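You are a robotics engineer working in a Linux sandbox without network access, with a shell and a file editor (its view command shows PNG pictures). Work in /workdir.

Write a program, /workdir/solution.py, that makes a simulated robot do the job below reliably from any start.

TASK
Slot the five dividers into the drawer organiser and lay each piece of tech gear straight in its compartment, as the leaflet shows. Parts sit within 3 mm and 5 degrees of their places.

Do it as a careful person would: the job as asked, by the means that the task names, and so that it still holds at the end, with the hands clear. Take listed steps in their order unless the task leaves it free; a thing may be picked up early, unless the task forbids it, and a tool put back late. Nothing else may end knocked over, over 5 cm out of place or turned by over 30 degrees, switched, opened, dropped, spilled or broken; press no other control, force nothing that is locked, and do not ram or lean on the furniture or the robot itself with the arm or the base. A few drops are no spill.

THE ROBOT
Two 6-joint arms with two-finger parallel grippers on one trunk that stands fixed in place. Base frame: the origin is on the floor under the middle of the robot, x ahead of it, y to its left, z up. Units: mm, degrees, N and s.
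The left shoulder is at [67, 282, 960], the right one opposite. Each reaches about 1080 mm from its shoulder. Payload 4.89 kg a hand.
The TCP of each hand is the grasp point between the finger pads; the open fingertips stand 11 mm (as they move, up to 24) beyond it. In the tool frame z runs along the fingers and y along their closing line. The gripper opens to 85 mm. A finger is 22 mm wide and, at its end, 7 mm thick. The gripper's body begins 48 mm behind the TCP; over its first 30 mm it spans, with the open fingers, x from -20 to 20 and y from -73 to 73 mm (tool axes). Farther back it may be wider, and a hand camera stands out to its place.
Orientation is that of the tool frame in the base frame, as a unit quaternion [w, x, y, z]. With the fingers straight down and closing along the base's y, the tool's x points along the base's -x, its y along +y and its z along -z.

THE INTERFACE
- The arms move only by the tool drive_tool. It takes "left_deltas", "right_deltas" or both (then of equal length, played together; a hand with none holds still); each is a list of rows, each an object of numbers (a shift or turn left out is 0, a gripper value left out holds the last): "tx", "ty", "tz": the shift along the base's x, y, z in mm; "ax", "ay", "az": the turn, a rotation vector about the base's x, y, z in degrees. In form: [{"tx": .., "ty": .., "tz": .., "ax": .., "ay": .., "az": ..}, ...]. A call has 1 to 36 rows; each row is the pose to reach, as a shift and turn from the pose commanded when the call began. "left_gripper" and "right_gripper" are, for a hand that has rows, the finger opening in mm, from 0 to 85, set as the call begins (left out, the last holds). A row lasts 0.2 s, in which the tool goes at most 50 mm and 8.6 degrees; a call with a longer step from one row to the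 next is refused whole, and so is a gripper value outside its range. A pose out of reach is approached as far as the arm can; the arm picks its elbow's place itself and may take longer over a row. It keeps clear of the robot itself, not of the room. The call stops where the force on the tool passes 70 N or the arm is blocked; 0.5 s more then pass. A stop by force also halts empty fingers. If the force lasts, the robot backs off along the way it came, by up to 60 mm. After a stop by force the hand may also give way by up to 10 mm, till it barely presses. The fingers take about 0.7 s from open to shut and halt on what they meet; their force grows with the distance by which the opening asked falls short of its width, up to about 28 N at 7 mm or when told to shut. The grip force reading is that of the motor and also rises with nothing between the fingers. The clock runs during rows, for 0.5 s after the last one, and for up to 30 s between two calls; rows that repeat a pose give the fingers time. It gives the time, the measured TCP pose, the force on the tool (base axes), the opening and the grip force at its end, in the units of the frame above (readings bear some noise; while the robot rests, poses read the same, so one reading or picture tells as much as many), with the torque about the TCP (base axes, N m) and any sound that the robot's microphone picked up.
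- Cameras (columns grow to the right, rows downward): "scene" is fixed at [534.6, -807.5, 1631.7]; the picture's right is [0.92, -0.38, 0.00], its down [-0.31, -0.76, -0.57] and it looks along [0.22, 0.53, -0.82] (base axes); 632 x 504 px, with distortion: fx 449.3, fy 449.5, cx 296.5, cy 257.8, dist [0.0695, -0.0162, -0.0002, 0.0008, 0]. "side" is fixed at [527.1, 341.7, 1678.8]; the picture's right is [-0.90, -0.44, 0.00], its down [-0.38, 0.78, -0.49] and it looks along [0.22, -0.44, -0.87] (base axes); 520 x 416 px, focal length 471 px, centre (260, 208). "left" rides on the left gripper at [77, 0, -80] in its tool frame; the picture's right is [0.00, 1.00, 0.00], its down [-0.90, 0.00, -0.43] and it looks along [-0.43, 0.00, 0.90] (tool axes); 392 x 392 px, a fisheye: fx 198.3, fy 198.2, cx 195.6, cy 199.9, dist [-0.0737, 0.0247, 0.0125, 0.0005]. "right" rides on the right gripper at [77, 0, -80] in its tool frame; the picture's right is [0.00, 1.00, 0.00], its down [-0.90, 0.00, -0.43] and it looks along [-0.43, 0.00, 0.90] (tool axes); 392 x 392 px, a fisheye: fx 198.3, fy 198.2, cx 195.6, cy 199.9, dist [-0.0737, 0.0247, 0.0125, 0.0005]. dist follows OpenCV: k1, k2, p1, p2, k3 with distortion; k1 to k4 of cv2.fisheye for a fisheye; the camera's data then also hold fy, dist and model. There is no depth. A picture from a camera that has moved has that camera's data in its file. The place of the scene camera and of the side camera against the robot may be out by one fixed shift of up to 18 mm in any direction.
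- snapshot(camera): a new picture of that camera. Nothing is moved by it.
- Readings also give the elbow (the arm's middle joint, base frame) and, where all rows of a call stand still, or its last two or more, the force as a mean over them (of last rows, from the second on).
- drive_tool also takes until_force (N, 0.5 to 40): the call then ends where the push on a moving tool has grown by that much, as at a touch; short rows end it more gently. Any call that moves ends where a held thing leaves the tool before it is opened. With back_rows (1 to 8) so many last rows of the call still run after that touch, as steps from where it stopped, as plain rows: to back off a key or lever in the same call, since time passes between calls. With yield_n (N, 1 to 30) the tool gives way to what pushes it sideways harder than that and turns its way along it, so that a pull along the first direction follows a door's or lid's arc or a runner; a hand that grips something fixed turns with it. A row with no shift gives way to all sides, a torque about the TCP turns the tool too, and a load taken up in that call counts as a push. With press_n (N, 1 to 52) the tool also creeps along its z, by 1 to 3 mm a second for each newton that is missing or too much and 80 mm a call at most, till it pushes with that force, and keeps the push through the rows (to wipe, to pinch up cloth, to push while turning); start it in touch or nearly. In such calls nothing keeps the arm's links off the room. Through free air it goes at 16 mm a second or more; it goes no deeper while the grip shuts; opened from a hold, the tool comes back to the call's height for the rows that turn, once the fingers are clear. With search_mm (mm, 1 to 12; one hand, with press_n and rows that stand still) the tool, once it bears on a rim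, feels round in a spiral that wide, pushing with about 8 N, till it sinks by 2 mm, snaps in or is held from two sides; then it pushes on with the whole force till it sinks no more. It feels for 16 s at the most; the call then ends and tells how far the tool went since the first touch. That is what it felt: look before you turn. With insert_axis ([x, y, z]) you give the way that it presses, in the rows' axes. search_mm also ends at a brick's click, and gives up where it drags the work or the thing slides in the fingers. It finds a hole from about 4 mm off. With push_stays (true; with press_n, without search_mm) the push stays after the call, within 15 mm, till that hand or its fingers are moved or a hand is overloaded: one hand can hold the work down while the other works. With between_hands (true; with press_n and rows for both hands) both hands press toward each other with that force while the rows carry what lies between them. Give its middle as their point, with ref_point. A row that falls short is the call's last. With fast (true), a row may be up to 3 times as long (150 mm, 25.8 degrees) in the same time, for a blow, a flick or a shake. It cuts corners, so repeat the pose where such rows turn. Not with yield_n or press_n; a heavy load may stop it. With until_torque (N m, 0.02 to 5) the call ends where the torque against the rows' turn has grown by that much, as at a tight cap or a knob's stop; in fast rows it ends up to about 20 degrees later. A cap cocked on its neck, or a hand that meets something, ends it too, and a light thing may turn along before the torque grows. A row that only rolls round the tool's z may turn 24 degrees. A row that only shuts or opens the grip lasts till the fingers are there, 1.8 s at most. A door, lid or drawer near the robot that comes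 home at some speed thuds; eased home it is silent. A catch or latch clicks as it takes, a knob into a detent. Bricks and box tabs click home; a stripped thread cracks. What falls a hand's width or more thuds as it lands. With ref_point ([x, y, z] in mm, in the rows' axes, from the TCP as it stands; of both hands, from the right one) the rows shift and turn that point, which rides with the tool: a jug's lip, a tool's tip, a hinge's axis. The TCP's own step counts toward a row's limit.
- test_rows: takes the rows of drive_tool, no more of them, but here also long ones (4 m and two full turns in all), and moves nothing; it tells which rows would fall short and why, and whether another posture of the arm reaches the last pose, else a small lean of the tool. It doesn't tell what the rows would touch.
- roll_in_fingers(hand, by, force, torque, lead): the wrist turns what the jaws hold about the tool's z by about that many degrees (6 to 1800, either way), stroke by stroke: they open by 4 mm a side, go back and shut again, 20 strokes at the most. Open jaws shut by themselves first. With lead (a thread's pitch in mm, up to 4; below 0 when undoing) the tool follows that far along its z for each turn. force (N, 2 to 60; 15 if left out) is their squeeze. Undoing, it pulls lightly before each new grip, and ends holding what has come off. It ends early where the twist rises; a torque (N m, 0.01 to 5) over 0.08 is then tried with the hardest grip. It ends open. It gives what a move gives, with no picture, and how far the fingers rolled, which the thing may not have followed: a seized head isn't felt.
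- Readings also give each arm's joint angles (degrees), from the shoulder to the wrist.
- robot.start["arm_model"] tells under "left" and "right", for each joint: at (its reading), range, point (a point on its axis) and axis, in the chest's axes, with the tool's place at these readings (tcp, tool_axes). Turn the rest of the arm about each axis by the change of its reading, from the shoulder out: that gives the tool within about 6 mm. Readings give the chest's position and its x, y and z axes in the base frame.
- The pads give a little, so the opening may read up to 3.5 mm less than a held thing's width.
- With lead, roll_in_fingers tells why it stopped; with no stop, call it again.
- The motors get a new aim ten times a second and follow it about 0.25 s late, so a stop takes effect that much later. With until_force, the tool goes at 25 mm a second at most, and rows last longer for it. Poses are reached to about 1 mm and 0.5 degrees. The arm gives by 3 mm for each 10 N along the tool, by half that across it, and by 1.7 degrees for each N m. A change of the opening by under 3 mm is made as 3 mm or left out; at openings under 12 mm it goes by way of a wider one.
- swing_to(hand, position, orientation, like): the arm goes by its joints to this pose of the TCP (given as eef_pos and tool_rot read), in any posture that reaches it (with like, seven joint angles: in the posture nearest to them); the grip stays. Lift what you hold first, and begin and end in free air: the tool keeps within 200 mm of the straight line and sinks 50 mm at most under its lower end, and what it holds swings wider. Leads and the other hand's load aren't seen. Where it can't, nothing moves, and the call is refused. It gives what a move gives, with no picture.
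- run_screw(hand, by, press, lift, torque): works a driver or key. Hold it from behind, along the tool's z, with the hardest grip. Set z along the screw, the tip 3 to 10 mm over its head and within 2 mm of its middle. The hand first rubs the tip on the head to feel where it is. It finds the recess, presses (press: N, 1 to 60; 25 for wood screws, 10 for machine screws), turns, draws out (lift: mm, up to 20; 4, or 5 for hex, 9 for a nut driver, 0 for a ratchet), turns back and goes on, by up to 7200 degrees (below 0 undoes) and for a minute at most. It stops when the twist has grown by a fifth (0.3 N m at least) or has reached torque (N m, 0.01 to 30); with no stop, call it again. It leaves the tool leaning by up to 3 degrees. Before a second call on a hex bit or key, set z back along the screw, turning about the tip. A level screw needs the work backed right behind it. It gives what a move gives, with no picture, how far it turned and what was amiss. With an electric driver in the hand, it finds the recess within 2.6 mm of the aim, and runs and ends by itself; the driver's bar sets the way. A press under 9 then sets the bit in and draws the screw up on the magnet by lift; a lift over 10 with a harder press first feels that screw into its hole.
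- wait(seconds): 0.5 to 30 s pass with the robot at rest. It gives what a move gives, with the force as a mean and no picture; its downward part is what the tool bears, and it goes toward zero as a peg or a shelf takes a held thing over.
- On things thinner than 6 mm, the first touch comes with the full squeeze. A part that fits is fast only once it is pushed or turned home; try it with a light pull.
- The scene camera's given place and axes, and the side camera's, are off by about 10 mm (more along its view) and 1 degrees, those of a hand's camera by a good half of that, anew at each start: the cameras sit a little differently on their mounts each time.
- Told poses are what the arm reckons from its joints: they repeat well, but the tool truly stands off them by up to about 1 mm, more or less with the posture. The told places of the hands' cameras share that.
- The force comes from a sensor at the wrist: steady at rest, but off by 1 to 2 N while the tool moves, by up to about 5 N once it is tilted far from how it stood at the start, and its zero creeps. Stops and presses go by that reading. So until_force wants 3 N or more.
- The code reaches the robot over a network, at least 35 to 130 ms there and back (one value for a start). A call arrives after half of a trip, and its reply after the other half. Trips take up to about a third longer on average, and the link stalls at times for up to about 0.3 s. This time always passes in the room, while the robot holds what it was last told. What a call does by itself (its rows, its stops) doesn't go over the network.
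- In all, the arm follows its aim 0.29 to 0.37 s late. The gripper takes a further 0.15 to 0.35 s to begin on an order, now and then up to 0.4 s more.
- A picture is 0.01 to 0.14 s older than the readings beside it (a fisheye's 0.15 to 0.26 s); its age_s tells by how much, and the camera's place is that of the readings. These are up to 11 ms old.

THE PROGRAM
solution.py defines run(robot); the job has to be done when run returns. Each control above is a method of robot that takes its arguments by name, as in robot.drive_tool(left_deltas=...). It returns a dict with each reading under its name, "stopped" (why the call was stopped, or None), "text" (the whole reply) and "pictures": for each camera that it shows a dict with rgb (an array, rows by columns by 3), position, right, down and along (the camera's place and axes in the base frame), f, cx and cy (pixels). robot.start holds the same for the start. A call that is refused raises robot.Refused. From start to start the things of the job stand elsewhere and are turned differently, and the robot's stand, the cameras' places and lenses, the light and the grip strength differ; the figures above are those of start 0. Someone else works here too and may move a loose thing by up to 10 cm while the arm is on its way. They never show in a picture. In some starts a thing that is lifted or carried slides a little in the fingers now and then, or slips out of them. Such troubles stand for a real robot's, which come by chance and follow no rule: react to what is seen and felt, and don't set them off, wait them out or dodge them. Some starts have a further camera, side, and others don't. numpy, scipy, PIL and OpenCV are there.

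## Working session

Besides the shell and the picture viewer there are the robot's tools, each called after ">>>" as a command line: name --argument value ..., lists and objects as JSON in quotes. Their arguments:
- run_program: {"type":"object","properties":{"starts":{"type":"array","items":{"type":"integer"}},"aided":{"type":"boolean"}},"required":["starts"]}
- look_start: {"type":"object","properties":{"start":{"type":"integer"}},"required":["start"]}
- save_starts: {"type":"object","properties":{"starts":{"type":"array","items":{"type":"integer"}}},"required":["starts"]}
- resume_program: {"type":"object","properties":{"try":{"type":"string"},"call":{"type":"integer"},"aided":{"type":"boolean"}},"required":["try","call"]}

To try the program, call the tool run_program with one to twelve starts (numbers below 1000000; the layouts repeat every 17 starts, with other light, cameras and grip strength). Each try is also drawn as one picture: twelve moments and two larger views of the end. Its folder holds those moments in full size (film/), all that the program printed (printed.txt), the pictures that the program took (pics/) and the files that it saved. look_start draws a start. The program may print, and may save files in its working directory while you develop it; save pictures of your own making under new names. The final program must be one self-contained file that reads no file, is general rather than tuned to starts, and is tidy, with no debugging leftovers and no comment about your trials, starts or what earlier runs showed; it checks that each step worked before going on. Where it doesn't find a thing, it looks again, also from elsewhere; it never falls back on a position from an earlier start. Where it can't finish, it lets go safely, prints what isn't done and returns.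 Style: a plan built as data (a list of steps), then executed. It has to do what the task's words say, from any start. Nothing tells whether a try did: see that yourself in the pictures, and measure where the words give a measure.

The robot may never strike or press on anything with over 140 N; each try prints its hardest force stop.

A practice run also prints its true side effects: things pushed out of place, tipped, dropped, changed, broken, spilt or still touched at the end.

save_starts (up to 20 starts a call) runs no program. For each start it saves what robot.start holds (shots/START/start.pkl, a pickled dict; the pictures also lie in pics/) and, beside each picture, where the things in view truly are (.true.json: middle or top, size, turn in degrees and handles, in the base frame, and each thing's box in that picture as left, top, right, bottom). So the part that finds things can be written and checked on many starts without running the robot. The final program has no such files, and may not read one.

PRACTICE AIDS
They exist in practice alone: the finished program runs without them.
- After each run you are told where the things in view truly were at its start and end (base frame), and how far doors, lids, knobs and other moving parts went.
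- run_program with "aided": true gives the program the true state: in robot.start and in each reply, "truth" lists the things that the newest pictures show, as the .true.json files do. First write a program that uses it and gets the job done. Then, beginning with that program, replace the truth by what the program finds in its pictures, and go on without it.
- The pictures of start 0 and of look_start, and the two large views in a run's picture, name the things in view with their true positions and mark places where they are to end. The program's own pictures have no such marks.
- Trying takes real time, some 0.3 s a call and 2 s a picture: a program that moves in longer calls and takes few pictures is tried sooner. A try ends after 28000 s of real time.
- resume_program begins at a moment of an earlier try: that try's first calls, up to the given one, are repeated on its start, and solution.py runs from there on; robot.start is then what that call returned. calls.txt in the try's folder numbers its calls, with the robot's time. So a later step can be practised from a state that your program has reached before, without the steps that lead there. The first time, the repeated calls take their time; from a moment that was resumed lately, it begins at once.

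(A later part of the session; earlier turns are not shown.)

View /workdir/v1.png

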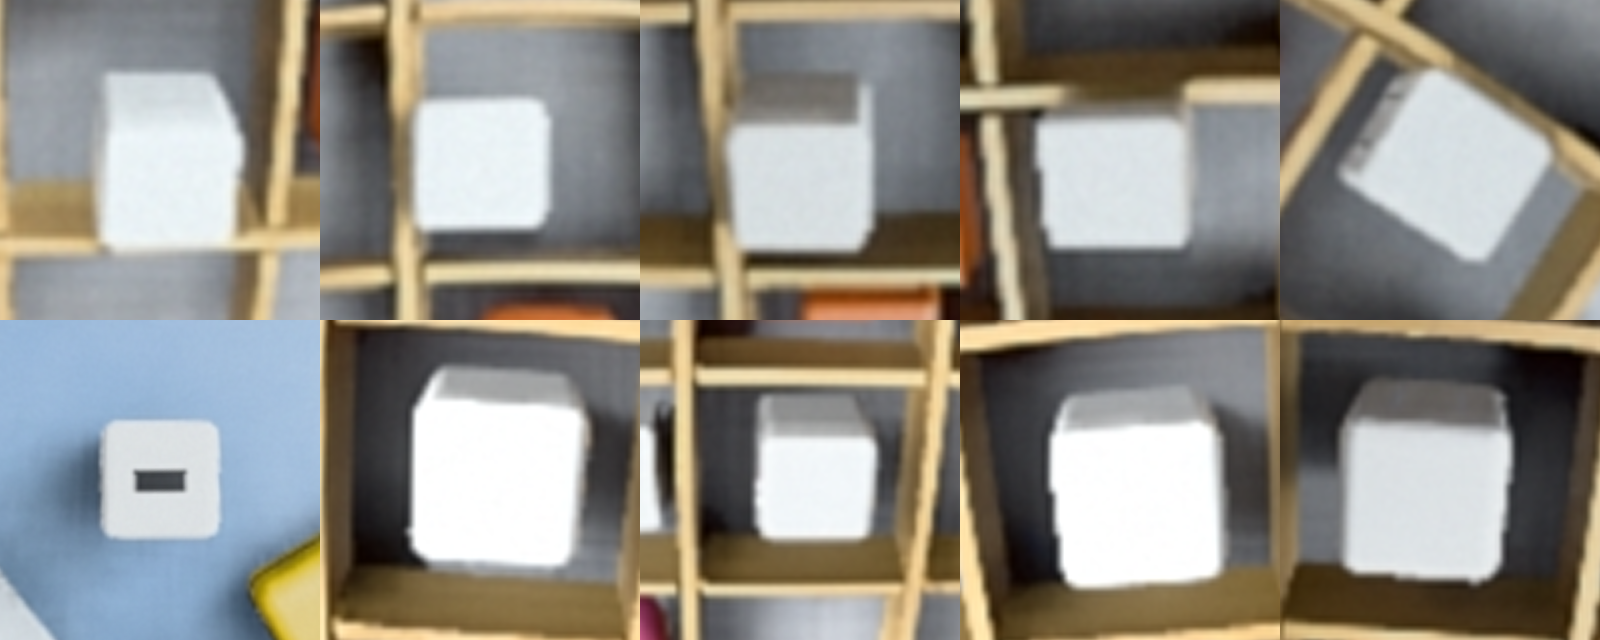

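```bash
cd /workdir && ls && wc -l parts/*.py && cat parts/e_hunting.py
```

```text
L.sh
__pycache__
bed.py
build.sh
cam.py
chaos.json
chaos_off.json
chk.py
collect.py
collect1.py
core.py
dev.py
dev.sh
devrun.py
drops.pkl
drops2.pkl
edg.py
ev.py
exp1.py
exp10.py
exp2.py
exp3.py
exp4.py
exp5.py
exp7.py
exp8.py
exp9.py
faces.pkl
final.sh
fitdim.py
fitshape.py
grip.py
hunt_dev.py
leaf.py
leaf2.py
meas.py
mont.py
o1.txt
o2.txt
obst.py
off.py
old
parts
pics
rs.py
runs
shots
solution.py
start0
sub.py
t1.py
t10.py
t11.py
t12.py
t13.py
t14.py
t15.py
t16.py
t17.py
t18.py
t2.py
t20.py
t21.py
t22.py
t23.py
t24.py
t25.py
t26.py
t27.py
t28.py
t29.py
t3.py
t30.py
t31.py
t32.py
t33.py
t34.py
t35.py
t36.py
t37.py
t38.py
t39.py
t4.py
t5.py
t6.py
t7.py
t8.py
t9.py
tr.py
v
v1.png
  246 parts/a_geometry.py
  207 parts/b_vision.py
  162 parts/c_things.py
  138 parts/d_arm.py
  114 parts/e_finding.py
  149 parts/e_hunting.py
  175 parts/f_grasps.py
  262 parts/g_job.py
  354 parts/h_job.py
 1807 total

# ---------------------------------------------------------------- finding a thing in any attitude

SHADE = 0.15


def top_pattern(thing, view, pose):
    """The fine detail on the thing's top, and which parts of it the view shows."""
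    xs, ys = (np.arange(8 - size / 2, size / 2 - 7.5) for size in thing.size[:2])
    points = pose(np.stack(np.meshgrid(xs, ys, thing.size[2]), -1)[:, :, 0])
    colours = lookup(view.rgb, view.pixels(points))
    facing = unit(view.camera.p - points) @ pose.R[:, 2]
    detail = cv2.GaussianBlur(colours, (0, 0), 1) - cv2.GaussianBlur(colours, (0, 0), 3.5)
    return detail, (view.shows(points) & (facing > 0.3))[:, :, None]


def face_strength(thing, views, pose):
    """From -1 to 1, how clearly the pattern remembered from the thing's top shows; 0 if that side is hidden."""
    if thing.face is None:
        return 0
    strengths = []
    for detail, shown in (top_pattern(thing, view, pose) for view in views):
        if shown.mean() > 0.6:
            powers = [np.mean(shown * a * b) for a, b in ((detail, thing.face), (detail,) * 2, (thing.face,) * 2)]
            strengths.append(powers[0] / np.sqrt(powers[1] * powers[2] + 0.01))
    return np.tanh(4 * (max(strengths) - 0.33)) if strengths else 0


def top_signs(thing, views, pose):
    """From -2 to 2, how clearly the thing's pattern and mark show where this pose has its top."""
    face = max(face_strength(thing, views, pose @ flat(0, 0, yaw)) for yaw in (0, 180))
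    return face + (mark_strength(thing, views, pose) if thing.mark else 0)


def check_top(thing, views, pose):
    """Makes sure that a thing that has tumbled now shows its top."""
    if thing.tumbled and top_signs(thing, views, pose) < -0.4:
        raise Setback("it lies upside down")


def attitudes():
    """Rotations in steps of some 15 degrees, but for those that a half turn of a box would repeat."""
    ups = [up for up in itertools.product(range(-3, 4), range(4), range(4)) if 3 in np.abs(up)]
    return [turn(z=yaw) @ Rotation.align_vectors([UP], [up])[0].as_matrix() for up in ups for yaw in range(0, 360, 15)]


def rummage(shape, size, tint, views, centre, scene, reach=108):
    """The likeliest poses, in any attitude, of a shape of this size and tint in the free room round the centre."""
    def index(points):
        return (points / 3).round().astype(np.int32) @ [len(xs) * len(zs), len(zs), 1]

    half = np.linalg.norm(size) / 2 + 6
    xs, zs = np.arange(-reach - half, reach + half, 3), np.arange(-6, 2 * half + 50, 3)
    grid = centre + np.stack(np.meshgrid(xs, xs, zs, indexing="ij"), -1).reshape(-1, 3)
    volumes, colour, seen = [], 0, 1e-6
    for view in views:
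        pixels = view.pixels(grid)
        inside = view.inside(pixels)
        maps = view.edge_maps(shape, 3.5 * view.focal[0] / np.linalg.norm(view.camera.p - centre))
        volumes.append(np.uint8([np.where(inside, 255 * lookup(layer, pixels), 60) for layer in maps[:8]]))
        colour, seen = colour + likeness(view.tints(pixels), tint, SHADE) * inside, seen + inside
    colour = np.float32(colour / seen)
    for solid, frame in scene.obstacles:
        if clearance(grid[::97], [(solid, frame)]) < 15:
            colour[solid.depth(frame.inverse()(grid)) < -3] = -0.5
    steps = range(-reach, reach + 1, 6)
    places = centre + np.array(list(itertools.product(steps, steps, range(0, 49, 6))))
    starts, middle, found = index(places - grid[0]), size[2] / 2 * UP, []
    core = middle + np.array(list(itertools.product((-0.4, -0.2, 0, 0.2, 0.4), (-0.3, 0.3), (-0.25, 0.25)))) * size
    corners = block(*size).corners
    for axes in attitudes():
        pose = Frame(-axes @ middle + np.abs(axes[2]) @ size / 2 * UP, axes)
        fill = colour[index(pose(core))[:, None] + starts].mean(0)
        likely, marks = np.flatnonzero(fill >= 0.6 * fill.max()), []
        for view, volume in zip(views, volumes):
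            points, _, normals, lengths = view.edges(shape, view.camera.inverse() @ pose.shifted(centre))
            if len(points):
                some = np.searchsorted(lengths.cumsum(), np.linspace(0, 0.999, 24) * lengths.sum())
                offsets = ways(normals[some]) % 8 * len(grid) + index(pose(points[some]))
                marks.append(volume.ravel()[offsets[:, None] + starts[likely]])
        if marks:
            merits = np.vstack(marks).mean(0) / 255 + 0.5 * fill[likely] + 0.03 * (np.abs(axes[2]).max() > 0.999)
            found.append((merits.max(), pose.shifted(places[likely[merits.argmax()]])))
    poses = []
    for _, pose in sorted(found, key=lambda candidate: -candidate[0]):
        apart = [np.linalg.norm(pose(corners)[:, None] - other(corners), axis=-1).min(1).mean() for other in poses]
        rivals = sum(np.linalg.norm(pose(middle) - other(middle)) < 25 for other in poses)
        if len(poses) < 20 and rivals < 8 and min(apart, default=99) > 8:
            poses.append(pose)
    return poses


def refit(shape, views, guess, middle, screens, spreads=(6, 6, 6, 10, 10, 10), reaches=(5, 4, 3, 2, 1.5, 1.5)):
    """The pose in any attitude near the guess that fits the views best, and the share of edges that it explains."""
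    cameras, pivot = [view.camera.inverse() for view in views], guess(middle)
    x, share, length = align(shape, views, lambda x: [camera @ about(pivot, nudge(x)) @ guess for camera in cameras],
                             spreads, reaches, screens)
    return about(pivot, nudge(x)) @ guess, share * (length > 40)


def divider_guesses(divider, views, centre, scene):
    """Finds pieces of a divider and tries all of it at every shift along each."""
    piece, half = Solid(block(72, 4, 28).corners), divider.size[0] / 2
    piece.keep(np.abs(piece.tangents[:, 0]) > 0.5)
    shifts, guesses = np.arange(30 - half, half - 30, 3)[:, None] * [1, 0, 0], []
    for guess in rummage(Shape([piece]), (72, 4, 28), divider.tint, views, centre, scene):
        pose = refit(Shape([piece]), views, guess, divider.middle, (), (0.1 + 6 * (1 - np.abs(guess.R[:, 0]))).tolist() + [8] * 3)[0]
        merits = 0
        for view in views:
            points, _, normals, _ = view.edges(Shape([divider.bulk]), view.camera.inverse() @ pose)
            column, row = np.clip(view.pixels(pose(points + shifts[:, None])).round().astype(int), 0, len(view.rgb) - 1).T
            merits = merits + view.edge_maps(divider.shape, 2)[ways(normals)[:, None], row, column].sum(0)
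        guesses.append(pose @ Frame(shifts[np.argmax(merits)]))
    return guesses


def best_pose(thing, views, guesses, scene):
    """Of the poses near the guesses, turned over in every way, the one that the views bear out best, and how well."""
    def judge(guess, *limits):
        screens = [(solid, frame) for solid, frame in scene.obstacles if clearance(guess(thing.skin[::9]), [(solid, frame)]) < 15]
        pose, share = refit(thing.shape, views, guess, thing.middle, screens, *limits)
        gaps = [clearance(pose(thing.shrunk(depth)), screens + scene.grounds) for depth in (0, 2, 4, 6, 8)]
        unreal = 0.04 * np.clip(gaps[0] - 2, 0, 8) + 0.08 * sum(gap < 0 for gap in gaps[1:])
        marks = 0.15 * top_signs(thing, views, pose)
        merit = share + 0.4 * colour_fill(thing, views, pose, SHADE) + marks - unreal
        LOG("      ", f"{merit:.2f} share {share:.2f} fill {colour_fill(thing, views, pose, SHADE):.2f} marks {marks:.2f} unreal {unreal:.2f}", pose(thing.middle).round(), pose.R[2].round(2), round(pose.yaw), bool(limits), level=2)
        return merit + 0.02 * pose.R[2, 2] + 0.06 * bool(limits), pose

    def best(fits, count):
        return sorted(fits, key=lambda fit: -fit[0])[:count]

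    flips = [about(thing.middle, Frame(R=axes)) for axes in CUBE_TURNS if np.abs(thing.size @ np.abs(axes) - thing.size).max() < 8]
    fits = best([judge(pose @ flip) for _, pose in best(map(judge, guesses), 3) for flip in flips], 3)
    resting = [laid_flat(thing, pose, scene) for pose in [fits[0][1] @ flip for flip in flips] + [pose for _, pose in fits[1:]]]
    fits += [judge(pose, (6, 6, 1e-4, 1e-4, 1e-4, 10), (2, 1.5, 1.5)) for pose in resting if pose]
    merit, pose = best(fits, 1)[0]
    return pose, merit


def laid_flat(thing, pose, scene):
    """The nearest pose that rests squarely and freely on the table or the organiser's floor, or None if that is far."""
    lying = thing.lying(pose)[0]
    rest = pose @ lying
    ground = max(frame.p[2] + solid.corners[:, 2].max() for solid, frame in scene.grounds
                 if solid.depth(frame.inverse()(rest.p) * [1, 1, 0]) < 1)
    shifts = sorted(itertools.product(range(-6, 7, 2), repeat=2), key=np.linalg.norm) if abs(rest.p[2] - ground) < 9 else []
    poses = (flat(*pose(thing.middle)[:2], rest.yaw, ground) @ flat(*shift) @ lying.inverse() for shift in shifts)
    return next((pose for pose in poses if all(clearance(pose(thing.shrunk(depth)), scene.obstacles) > 0 for depth in (1, 4))), None)
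```

```bash
cd /workdir && cat parts/c_things.py && cat parts/b_vision.py
```

```text
# ---------------------------------------------------------------- the things of the job
# The organiser's frame lies under its middle, with x away from the robot and y to the left.
# Every loose thing's frame lies under its middle too, with x along its length.

FLOOR, RIM = 4.0, 34.0
NOTCHES = (-64.4, 0, 64.4)
WHITE, WOOD = (0.9, 0.55, 0.25), (1.0, 0.3, -0.55)
TRAY = Shape([block(240, 364, RIM, 5)], WHITE)
TRAY_WALLS = [box(xs, ys, (0, RIM)) for side in (-1, 1)
              for xs, ys in (((116 * side, 120 * side), (-182, 182)), ((-120, 120), (178 * side, 182 * side)))]
BEHIND_TRAY = box((119, 146), (-182, 182), (0, 26), 999)     # too narrow a gap for the fingers
GROUNDS = [box((-900, 900), (-900, 900), (-99, 0), 999), block(240, 364, FLOOR, 999)]


@dataclass(eq=False)
class Thing:
    """A part to be moved. place is where it belongs in the organiser, pose where it was last seen."""
    name: str
    size: tuple
    shape: Shape
    place: Frame
    tint: tuple             # its colour against the table's, see View.tints
    mark: tuple = None      # a line that tells its ends apart: middle, half its run, step aside, colour weights
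    period: int = 180       # the turn after which it lies as the leaflet shows again
    grip: tuple = None      # where the fingers take it: x, y, width there, height of the fingertips
    play: float = 12        # how far along it the fingers may be from there
    soft: bool = False
    crest: Shape = None     # a divider's top face
    slot: Frame = None      # where a divider stands in the rack, till it is touched
    pose: Frame = None
    last: np.ndarray = None  # where to look first for it while its pose isn't known
    face: np.ndarray = None  # the pattern on its top, as first seen
    tumbled: bool = False   # whether it was last found tilted or turned over
    tried: tuple = ()       # the tool's poses at which it was raked or couldn't be taken

    def __post_init__(self):
        self.grip = self.grip or (0, 0, self.size[1], 5)
        self.middle = self.size[2] / 2 * UP
        self.bulk = block(*self.size, spacing=5)
        self.body = [self.bulk] if self.crest else self.shape.solids
        self.skin = np.vstack([np.r_[solid.points, solid.corners] for solid in self.body])

    def lying(self, pose):
        """Its frame and size as if the face that the pose has lowest were its bottom."""
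        axes = max(CUBE_TURNS, key=lambda axes: 1e6 * (pose.R @ axes)[2, 2] + self.size @ np.abs(axes[:, 0]) + np.trace(axes) / 9)
        size = self.size @ np.abs(axes)
        return Frame(self.middle - axes[:, 2] * size[2] / 2, axes), size

    def shrunk(self, depth):
        """Points that lie about this deep under its skin."""
        return self.middle + (self.skin - self.middle) * np.maximum(1 - 2 * depth / np.array(self.size), 0)

    def tries(self, tool):
        return sum(np.linalg.norm(tool.p - other.p) < 6 and abs(tool.R[:, 1] @ other.R[:, 1]) > 0.99 for other in self.tried)

    @property
    def upright(self):
        return self.pose.R[2, 2] > 0.99999


def top_strips(length, notches):
    """A divider's top face, between its notches."""
    ends = [-length / 2, *(x + side for x in notches for side in (-4.3, 4.3)), length / 2]
    return [box(xs, (-2, 2), (27.95, 28), 2.5) for xs in zip(ends[::2], ends[1::2])]


def board(length, notches, heights):
    """A divider's halves; the heights are of its plain edge, its notches' root, their throat and their mouth."""
    ends = [(-length / 2, 0), *((x, side) for x in notches for side in (-1, 1)), (length / 2, 0)]
    teeth = [[(x + side * gap, z) for x, side in pair for gap, z in zip((2.3, 2.3, 4.3), heights[1:])]
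             for pair in zip(ends[::2], ends[1::2])]
    back = itertools.product((-length / 2, length / 2), heights[:2])
    return Shape([Solid([(x, y, z) for x, z in outline for y in (-2, 2)], 4) for outline in (back, *teeth)])


def dividers():
    """The five dividers, in the order of the leaflet and of the rack."""
    long = board(354, NOTCHES, (0, 14, 24, 28)), Shape(top_strips(354, NOTCHES), WOOD)
    short = board(230, (-32, 32), (28, 14, 4, 0)), Shape(top_strips(230, ()), WOOD)
    slots = (flat(0, 24 * k) for k in range(5))
    return [Thing(f"{kind} divider {number}", (length, 4, 28), shape, place, (0.24, -0.33, 0.04),
                  grip=(0, 0, 4, 8), play=72, crest=crest, slot=next(slots))
            for kind, length, (shape, crest), places in (
                ("long", 354, long, [flat(x, 0, -90, FLOOR) for x in (-32, 32)]),
                ("short", 230, short, [flat(0, y, 0, FLOOR) for y in NOTCHES[::-1]]))
            for number, place in enumerate(places, 1)]


def rack_shape(racked):
    """The tops of the rack's teeth and of the dividers in it, whose sides serve only to hide things."""
    ends = [-8, *(24 * k + side for k in range(5) for side in (-2.3, 2.3)), 106]
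    teeth = [box(xs, ys, (6.45, 6.5), 2.5) for xs in ((-105, -85), (85, 105)) for ys in zip(ends[::2], ends[1::2])]
    tops = [Solid(divider.slot(strip.corners), 2.5) for divider in racked for strip in divider.crest.solids]
    sides = [Solid(divider.slot(block(divider.size[0], 3, 27).corners)) for divider in racked]
    for side in sides:
        side.keep(slice(0))
    return Shape(teeth + tops + sides, WOOD, inner_edges=True)


RACK_PARTS = [box(xs, (-12, 110), (-4, top)) for xs, top in (((-105, -85), 8), ((-105, 105), 0), ((85, 105), 8))]
LEAFLET = Shape([Solid([(x + t, y, z) for x, z in ((0, 0), (148, 257)) for t in (0, 1) for y in (-210, 210)], 6)], WHITE)
LEAFLET_STAND = Solid([(x, y, z) for x, z in ((0, 0), (148, 257), (180, 0)) for y in (-210, 210)], 50)


def cell(row, column, yaw):
    """A compartment's middle; rows count from the far one, columns from the left."""
    return flat((75, 0, -75)[row], (122, 32, -32, -122)[column], yaw, FLOOR)


def pebble(length, width, height, radius):
    return rounded((-length / 2, length / 2), (-width / 2, width / 2), (0, height), radius)


def loft(stations):
    """A domed body along x; the stations list (x, half width, height)."""
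    section = ((0.98, 0), (1, 0.27), (0.88, 0.6), (0.71, 0.85), (0.29, 1))
    return Solid([(x, side * half * y, height * z) for x, half, height in stations
                  for side in (-1, 1) for y, z in section])


def gear():
    """The twelve pieces, in the order of the leaflet's steps 4 and 5."""
    stations = [(-47.5, 2.5, 9.7), (-45, 10.2, 14.3), (-39, 18.3, 21.2), (-30, 24.4, 26), (-18, 28, 30.7), (-3, 25.5, 31.4),
                (14, 24.5, 25), (32, 24.8, 21.4), (43, 21.4, 16.7), (47.5, 12.7, 10.6)]
    mouse = [loft(stations[:6]), loft(stations[5:]),
             Solid([(x, side * y, z) for x, y in ((-33, 22.2), (-19, 28.2), (7, 25)) for side in (-1, 1) for z in (12, 15.5)])]
    clamp = [block(59, 29.6, 14.4), box((-29.5, -21), (-14.8, 14.8), (14.4, 32.3)),
             box((21, 29.5), (-14.8, 14.8), (14.4, 32.3)), box((-19.5, 19.5), (-11.4, 11.4), (14.4, 14.9))]
    tripod = [rounded((-48.8, 16), (-12.5, 12.5), (0, 12.6), 3), rounded((-48.8, 16), (-5.9, 5.9), (9.6, 25.7), 3),
              rounded((13.8, 32.5), (-12.6, 12.6), (0, 26), 3.5), lathe([(32.5, 10.6), (40.7, 10.6)], 0, 13)]
    camera = [rounded((-30, 30), (-10.2, 15.5), (0, 42.5), 5.3), rounded((3, 26.2), (-15.4, -7), (15.2, 37.5), 2)]
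    microphone = [lathe([(-46.6, 10.3), (-15.4, 10.3)], 0, 17.5), box((-40.5, -21.2), (-9.2, 9.2), (0, 2)),
                  lathe([(-16.4, 15.5), (-14.4, 17.5), (39.2, 17.5), (44.6, 15), (47.1, 9.4)], 0, 17.5)]
    charger = [pebble(30, 30, 35.5, 3.5), box((-6, 6), (-2.3, 2.3), (35.5, 35.6))]
    return [
        Thing("green carton", (88, 50, 34), Shape([block(88, 50, 34)]), cell(0, 0, -90), (-0.09, -0.18, 0.07),
              grip=(0, 0, 50, 10), soft=True),
        Thing("white carton", (96, 30, 24), Shape([block(96, 30, 24)]), cell(1, 0, -90), (0.14, -0.13, 0.1),
              soft=True),
        Thing("mouse", (95, 56, 31), Shape(mouse), cell(2, 0, -90), (0.58, 0.06, 0.1),
              ((18, 0, 25), (14, 0, -3), (0, 11, -1), (-1, 0, 0)), 360, (15, 0, 52, 3), play=4),
        Thing("battery case", (58, 33, 20), Shape([pebble(58, 33, 20.3, 3)]), cell(0, 1, 0), (0.77, -0.4, 0),
              grip=(0, 0, 33, 4), play=8),
        Thing("charger", (30, 30, 36), Shape(charger, inner_edges=True), cell(1, 1, -90), (0.14, -0.12, 0.1),
              ((0, 0, 35.5), (6, 0, 0), (0, 5, 0), (-1, 0, 0)), grip=(0, 0, 30, 12), play=0),
        Thing("phone clamp", (60, 32, 33), Shape(clamp, inner_edges=True), cell(2, 1, 0), (-0.15, 0.3, -0.14),
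              grip=(0, 0, 32, 3), play=8),
        Thing("card safe", (62, 32, 21), Shape([pebble(62, 32, 21, 6)]), cell(0, 2, 0), (0.28, -0.46, 0.03),
              grip=(0, 0, 32, 4), play=8),
        Thing("earbud case", (44, 32, 26), Shape([pebble(44, 32, 25.5, 8.5)]), cell(1, 2, -90), (-0.8, -0.16, -0.05),
              ((9, 0, 25.5), (0, 8, 0), (2.5, 0, 0), (0, -1, 0)), 360, play=3),
        Thing("action camera", (60, 32, 42), Shape(camera), cell(2, 2, 0), (0.12, -0.1, 0.05),
              ((-15, 3, 42), (0, 3, 0), (9, 0, 0), (1, -1, 0)), 360, (-11, 3, 26, 18), play=1),
        Thing("power bank", (92, 50, 24), Shape([pebble(91, 50, 23.5, 5.5)]), cell(0, 3, -90), (0.46, 0.52, -0.09),
              ((30.5, 0, 24), (0, 10, 0), (5, 0, 0), (0, 1, 0)), 360, play=6),
        Thing("tripod", (98, 26, 26), Shape(tripod), cell(1, 3, -90), (1.2, -0.11, -0.1),
              ((22, 0, 25), (0, 4, 0), (14, 0, 0), (-1, 0, 0)), 360, (6, 0, 26, 2.5), play=6),
        Thing("microphone", (94, 35, 35), Shape(microphone), cell(2, 3, -90), (0.15, -0.07, -0.47),
              ((-36, 0, 27), (0, 5, 0), (7, 0, 0), (1, -1, 0)), 360, (4, 0, 35, 7), play=8),
    ]

# ---------------------------------------------------------------- pictures and edge fitting

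def lookup(image, pixels, mode=cv2.INTER_LINEAR):
    """The image's values at an array of (column, row) places."""
    places = np.asarray(pixels, np.float32).reshape(-1, 2)
    count = len(places)
    places = np.r_[places, np.zeros((1024 - count % 1024, 2), np.float32)].reshape(-1, 1024, 2)
    values = cv2.remap(image, places, None, mode, borderMode=cv2.BORDER_REPLICATE)
    return values.reshape(-1, *image.shape[2:])[:count].reshape(np.shape(pixels)[:-1] + image.shape[2:])


def ways(normals):
    """Which of 16 ways round the picture each normal points."""
    return (np.arctan2(normals[:, 1], normals[:, 0]) * 8 / np.pi).round().astype(int)


class View:
    """One picture from a hand's fisheye camera."""

    def __init__(self, picture, arm, tray):
        self.rgb = picture["rgb"].astype(np.float32)
        self.focal = np.array([picture["f"], picture["fy"]])
        self.centre = np.array([picture["cx"], picture["cy"]])
        self.bend = np.r_[np.array(picture["dist"])[::-1], 1]
        axes = np.array([picture["right"], picture["down"], picture["along"]]).T
        self.told = arm.bias @ Frame(picture["position"], Rotation.from_matrix(axes).as_matrix())
        self.camera, self.tool, self.opening, self.tray = self.told @ arm.mount, arm.pose, arm.opening, tray
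        self.novelty = np.ones((8, *self.rgb.shape[:2]), np.float32)
        self.kept_maps = {}

    def project(self, points):
        """The pixels of points that are given in the camera's axes."""
        radius = np.hypot(points[..., 0], points[..., 1]) + 1e-9
        angle = np.arctan2(radius, points[..., 2])
        scale = angle * np.polyval(self.bend, np.minimum(angle, 1.4) ** 2) / radius
        return self.centre + self.focal * points[..., :2] * scale[..., None]

    def pixels(self, points):
        return self.project(self.camera.inverse()(points))

    def inside(self, pixels):
        limit = np.array(self.rgb.shape[1::-1]) - 5
        return ((pixels > 4) & (pixels < limit)).all(-1) & (np.linalg.norm(pixels - self.centre, axis=-1) < 200)

    def shows(self, points, screens=()):
        """Which points lie in the picture, behind neither the gripper nor a (solid, frame) of screens."""
        shown = self.inside(self.pixels(points))
        fingers = [(solid, self.tool) for solid in gripper_solids(round(self.opening))[:5]]
        for margin, bodies in ((2.5, fingers), (1.5, screens)):
            for solid, frame in bodies:
                local = frame.inverse()
                shown &= ~solid.hides(local(self.camera.p), local(points), margin)
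        return shown

    def edges(self, shape, in_camera, screens=()):
        """The shape's visible edge points, with their pixels, outward normals and lengths in pixels."""
        points, tangents, outward, lengths = shape.edges(in_camera.inverse().p)
        pixels = self.project(in_camera(points))
        along = self.project(in_camera(points + tangents)) - pixels
        normals = unit(along)[:, ::-1] * [1, -1]
        sides = ((self.project(in_camera(points + outward)) - pixels) * normals).sum(1)
        normals *= np.where(sides < 0, -1, 1)[:, None]
        keep = self.shows((self.camera @ in_camera)(points), screens)
        return points[keep], pixels[keep], normals[keep], (lengths * np.linalg.norm(along, axis=1))[keep]

    def discount(self, known):
        """Makes the edges of a list of known (shape, frame) count for less."""
        for shape, frame in known:
            _, pixels, normals, lengths = self.edges(shape, self.camera.inverse() @ frame)
            halves = normals[:, ::-1] * [1, -1] * lengths[:, None] / 2
            lines = (np.stack([pixels - halves, pixels + halves], 1) * 4).round().astype(np.int32)
            for way, layer in enumerate(self.novelty):
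                cv2.polylines(layer, list(lines[np.abs(wrap(ways(normals) - way, 8)) < 2]), False, 0.3, 3, shift=2)

    def blank(self, solid, frame):
        """Makes all edges within a printed solid's outline count for less."""
        outline = cv2.convexHull(self.pixels(frame(solid.points)).round().astype(np.int32))
        for layer in self.novelty:
            cv2.fillConvexPoly(layer, outline, 0.5)

    def edge_maps(self, shape, slack):
        """For 16 outward ways, how clear an edge of the shape lies within slack of each pixel (0 to 1)."""
        slack = round(slack)
        if (shape.bright, slack) in self.kept_maps:
            return self.kept_maps[shape.bright, slack]
        smooth = cv2.GaussianBlur(self.rgb, (0, 0), 0.8)
        du, dv = (cv2.Sobel(smooth, cv2.CV_32F, *way, scale=1 / 8) for way in ((1, 0), (0, 1)))
        disc = cv2.getStructuringElement(cv2.MORPH_ELLIPSE, (2 * slack + 1,) * 2)
        inside = self.inside(np.stack(np.indices(du.shape[:2])[::-1], -1))
        maps = []
        for way, angle in enumerate(np.radians(np.arange(16) * 22.5)):
            c, s = np.float32([np.cos(angle), np.sin(angle)])
            sharpness = contrast(du * c + dv * s, shape) - np.linalg.norm(du * s - dv * c, axis=-1)
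            clear = np.tanh(np.maximum(sharpness, 0) / (25 if shape.bright else 14)) * inside * self.novelty[way % 8]
            maps.append(cv2.GaussianBlur(cv2.dilate(clear, disc), (0, 0), 0.5 + 0.3 * slack))
        return self.kept_maps.setdefault((shape.bright, slack), np.array(maps))

    @cached_property
    def table_colour(self):
        spots = self.tray([(x, y, 0) for x in range(-100, 300, 12) for y in range(-500, 500, 12) if abs(y) > 200])
        remoteness = np.linalg.norm(spots - self.camera.p, axis=1) + 1000 * ~self.shows(spots)
        colours = lookup(self.rgb, self.pixels(spots[np.argsort(remoteness)[:500]]))
        blueness = colours[:, 2] - colours[:, 0]
        return np.median(colours[blueness >= min(np.percentile(blueness, 75) / 2, np.median(blueness) + 20)], axis=0)

    def tints(self, pixels):
        """The pixels' colours against the table's: red less green, blue less green, and lightness."""
        red, green, blue = np.moveaxis((lookup(self.rgb, pixels) + 10) / (self.table_colour + 10), -1, 0)
        mean = (red + green + blue) / 3
        return np.stack([(red - green) / mean, (blue - green) / mean, np.log(mean) / 2], -1)


def contrast(change, shape):
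    """How much of an edge of this shape an outward change of colour is."""
    return -change @ np.float32(shape.bright) if shape.bright else np.linalg.norm(change, axis=-1)


def search(shape, views, guess, reach, step, yaws, lifts=(0,), screens=()):
    """The pose on a grid round the guess at which most of the shape's edges show."""
    xs, ys = (np.arange(-(r // step), r // step + 1) * step for r in np.broadcast_to(reach, 2))
    shifts = np.array(list(itertools.product(xs, ys, lifts))) @ guess.R.T
    scores = np.zeros((len(yaws), len(shifts)))
    for view in views:
        to_camera = view.camera.inverse()
        maps = view.edge_maps(shape, 0.6 * step * view.focal[0] / np.linalg.norm(to_camera(guess.p)))
        for score, yaw in zip(scores, yaws):
            in_camera = to_camera @ guess @ flat(0, 0, yaw)
            points, _, normals, lengths = view.edges(shape, in_camera, screens)
            thin = slice(None, None, 1 + len(points) // 100)
            pixels = view.project(in_camera(points[thin]) + (shifts @ to_camera.R.T)[:, None])
            column, row = np.clip(pixels.round().astype(int), 0, maps.shape[1] - 1).transpose(2, 0, 1)
            score += maps[ways(normals[thin]), row, column] @ lengths[thin] / (lengths[thin].sum() + 20)
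    row, column = np.unravel_index(scores.argmax(), scores.shape)
    return (guess @ flat(0, 0, yaws[row])).shifted(shifts[column])


def match_edges(view, shape, in_camera, reach, screens):
    """For each visible edge point, the sharpest edge of the picture within reach (pixels) of it."""
    points, pixels, normals, lengths = view.edges(shape, in_camera, screens)
    offsets = np.arange(-reach - 0.75, reach + 0.76, 0.25)
    sideways = np.array([-1.2, 0, 1.2])[:, None, None, None] * (normals[:, ::-1] * [1, -1])[:, None]
    places = pixels[:, None] + offsets[:, None] * normals[:, None] + sideways
    colours = lookup(view.rgb, places, cv2.INTER_CUBIC).mean(0)
    sharpness, offsets = contrast(colours[:, 4:] - colours[:, :-4], shape), offsets[2:-2]
    before, middle, after = sharpness[:, :-2], sharpness[:, 1:-1], sharpness[:, 2:]
    peaks = middle * (middle >= before) * (middle > after) * np.exp(-0.5 * (offsets[1:-1] / reach) ** 2)
    best = np.arange(len(points)), peaks.argmax(1)
    between = (before - after)[best] / np.minimum(2 * (before - 2 * middle + after)[best], -1e-6)
    found = pixels + (offsets[1:-1][best[1]] + 0.25 * np.clip(between, -0.5, 0.5))[:, None] * normals
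    trust = np.clip((middle[best] - 5) / 25, 0, 1) * (peaks[best] > 0)
    column, row = pixels.round().astype(int).T
    return points, found, normals, lengths, trust, view.novelty[ways(normals) % 8, row, column]


def align(shape, views, in_cameras, spreads, reaches=(3, 2, 1.5, 1.5), screens=(), start=0):
    """Finds the numbers x for which the shape, at in_cameras(x), lies on the edges in the views.

    spreads tells how far each number may be from 0. Bright shapes swell with the exposure, which
    is allowed for in each view. Also gives the share of the visible outline that lies on an edge,
    and that outline's length in pixels.
    """
    x, swells = np.zeros(len(spreads)) + start, np.zeros(len(views))
    for reach in reaches:
        matches = [match_edges(view, shape, pose, reach, screens) for view, pose in zip(views, in_cameras(x))]
        lengths, trust, novelty = (np.concatenate([match[k] for match in matches]) for k in (3, 4, 5))
        owners = np.repeat(np.eye(len(views)), [len(match[0]) for match in matches], axis=0) * bool(shape.bright)
        prior = np.diag(np.r_[1 / np.square(spreads, dtype=float), 1 + 0.2 * (lengths * trust) @ owners])

        def misses(numbers):
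            return np.concatenate([((view.project(pose(points)) - found) * normals).sum(1)
                                   for view, pose, (points, found, normals, *_)
                                   in zip(views, in_cameras(numbers), matches)]) + owners @ swells

        left = miss = misses(x)
        slopes = np.column_stack([*((misses(x + change) - miss) * 100 for change in np.eye(len(x)) / 100), owners])
        for _ in range(6):
            weighted = slopes.T * lengths * trust * novelty / (1 + (left / (0.3 * reach)) ** 2) ** 2
            step = -np.linalg.solve(weighted @ slopes + prior, weighted @ miss + prior @ np.r_[x, swells])
            left = miss + slopes @ step
        x, swells = x + step[:len(x)], swells + step[len(x):]
    on_edge = (np.abs(left) < 0.9) & (trust > 0.1)
    return x, lengths @ (on_edge * novelty) / (lengths.sum() + 1e-9), lengths.sum()


def settle(shape, views, guess, reaches=(3, 2, 1.5, 1.5), screens=(), spreads=(10, 10, 10)):
    """The flat pose near the guess that fits the views best, and the share of edges that it explains."""
    cameras = [view.camera.inverse() for view in views]
    x, share, length = align(shape, views, lambda x: [camera @ guess @ flat(*x) for camera in cameras],
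                             spreads, reaches, screens)
    return guess @ flat(*x), share * (length > 40)


def calibrate(shape, views, guess):
    """Finds where one hand's camera truly sits and where the shape stands, from views of all sides."""
    def in_cameras(x):
        return [(view.told @ nudge(x[:6])).inverse() @ guess @ flat(*x[6:]) for view in views]

    def misses(x):
        return np.r_[np.ravel([pose(corners) for pose in in_cameras(x)]) - np.ravel(seen), 4 * x / spreads]

    spreads, corners = np.array([8, 8, 14, 1, 1, 1, 30, 30, 5]), shape.solids[0].corners
    seen = [(view.camera.inverse() @ search(shape, [view], guess, 42, 6, (-3, 0, 3), range(-27, 28, 9)))(corners)
            for view in views]
    start = least_squares(misses, np.zeros(9), loss="soft_l1", f_scale=4).x
    x, share, _ = align(shape, views, in_cameras, spreads, (8, 6, 4, 3, 2, 1.5, 1.5), start=start)
    return nudge(x[:6]), guess @ flat(*x[6:]), share
```

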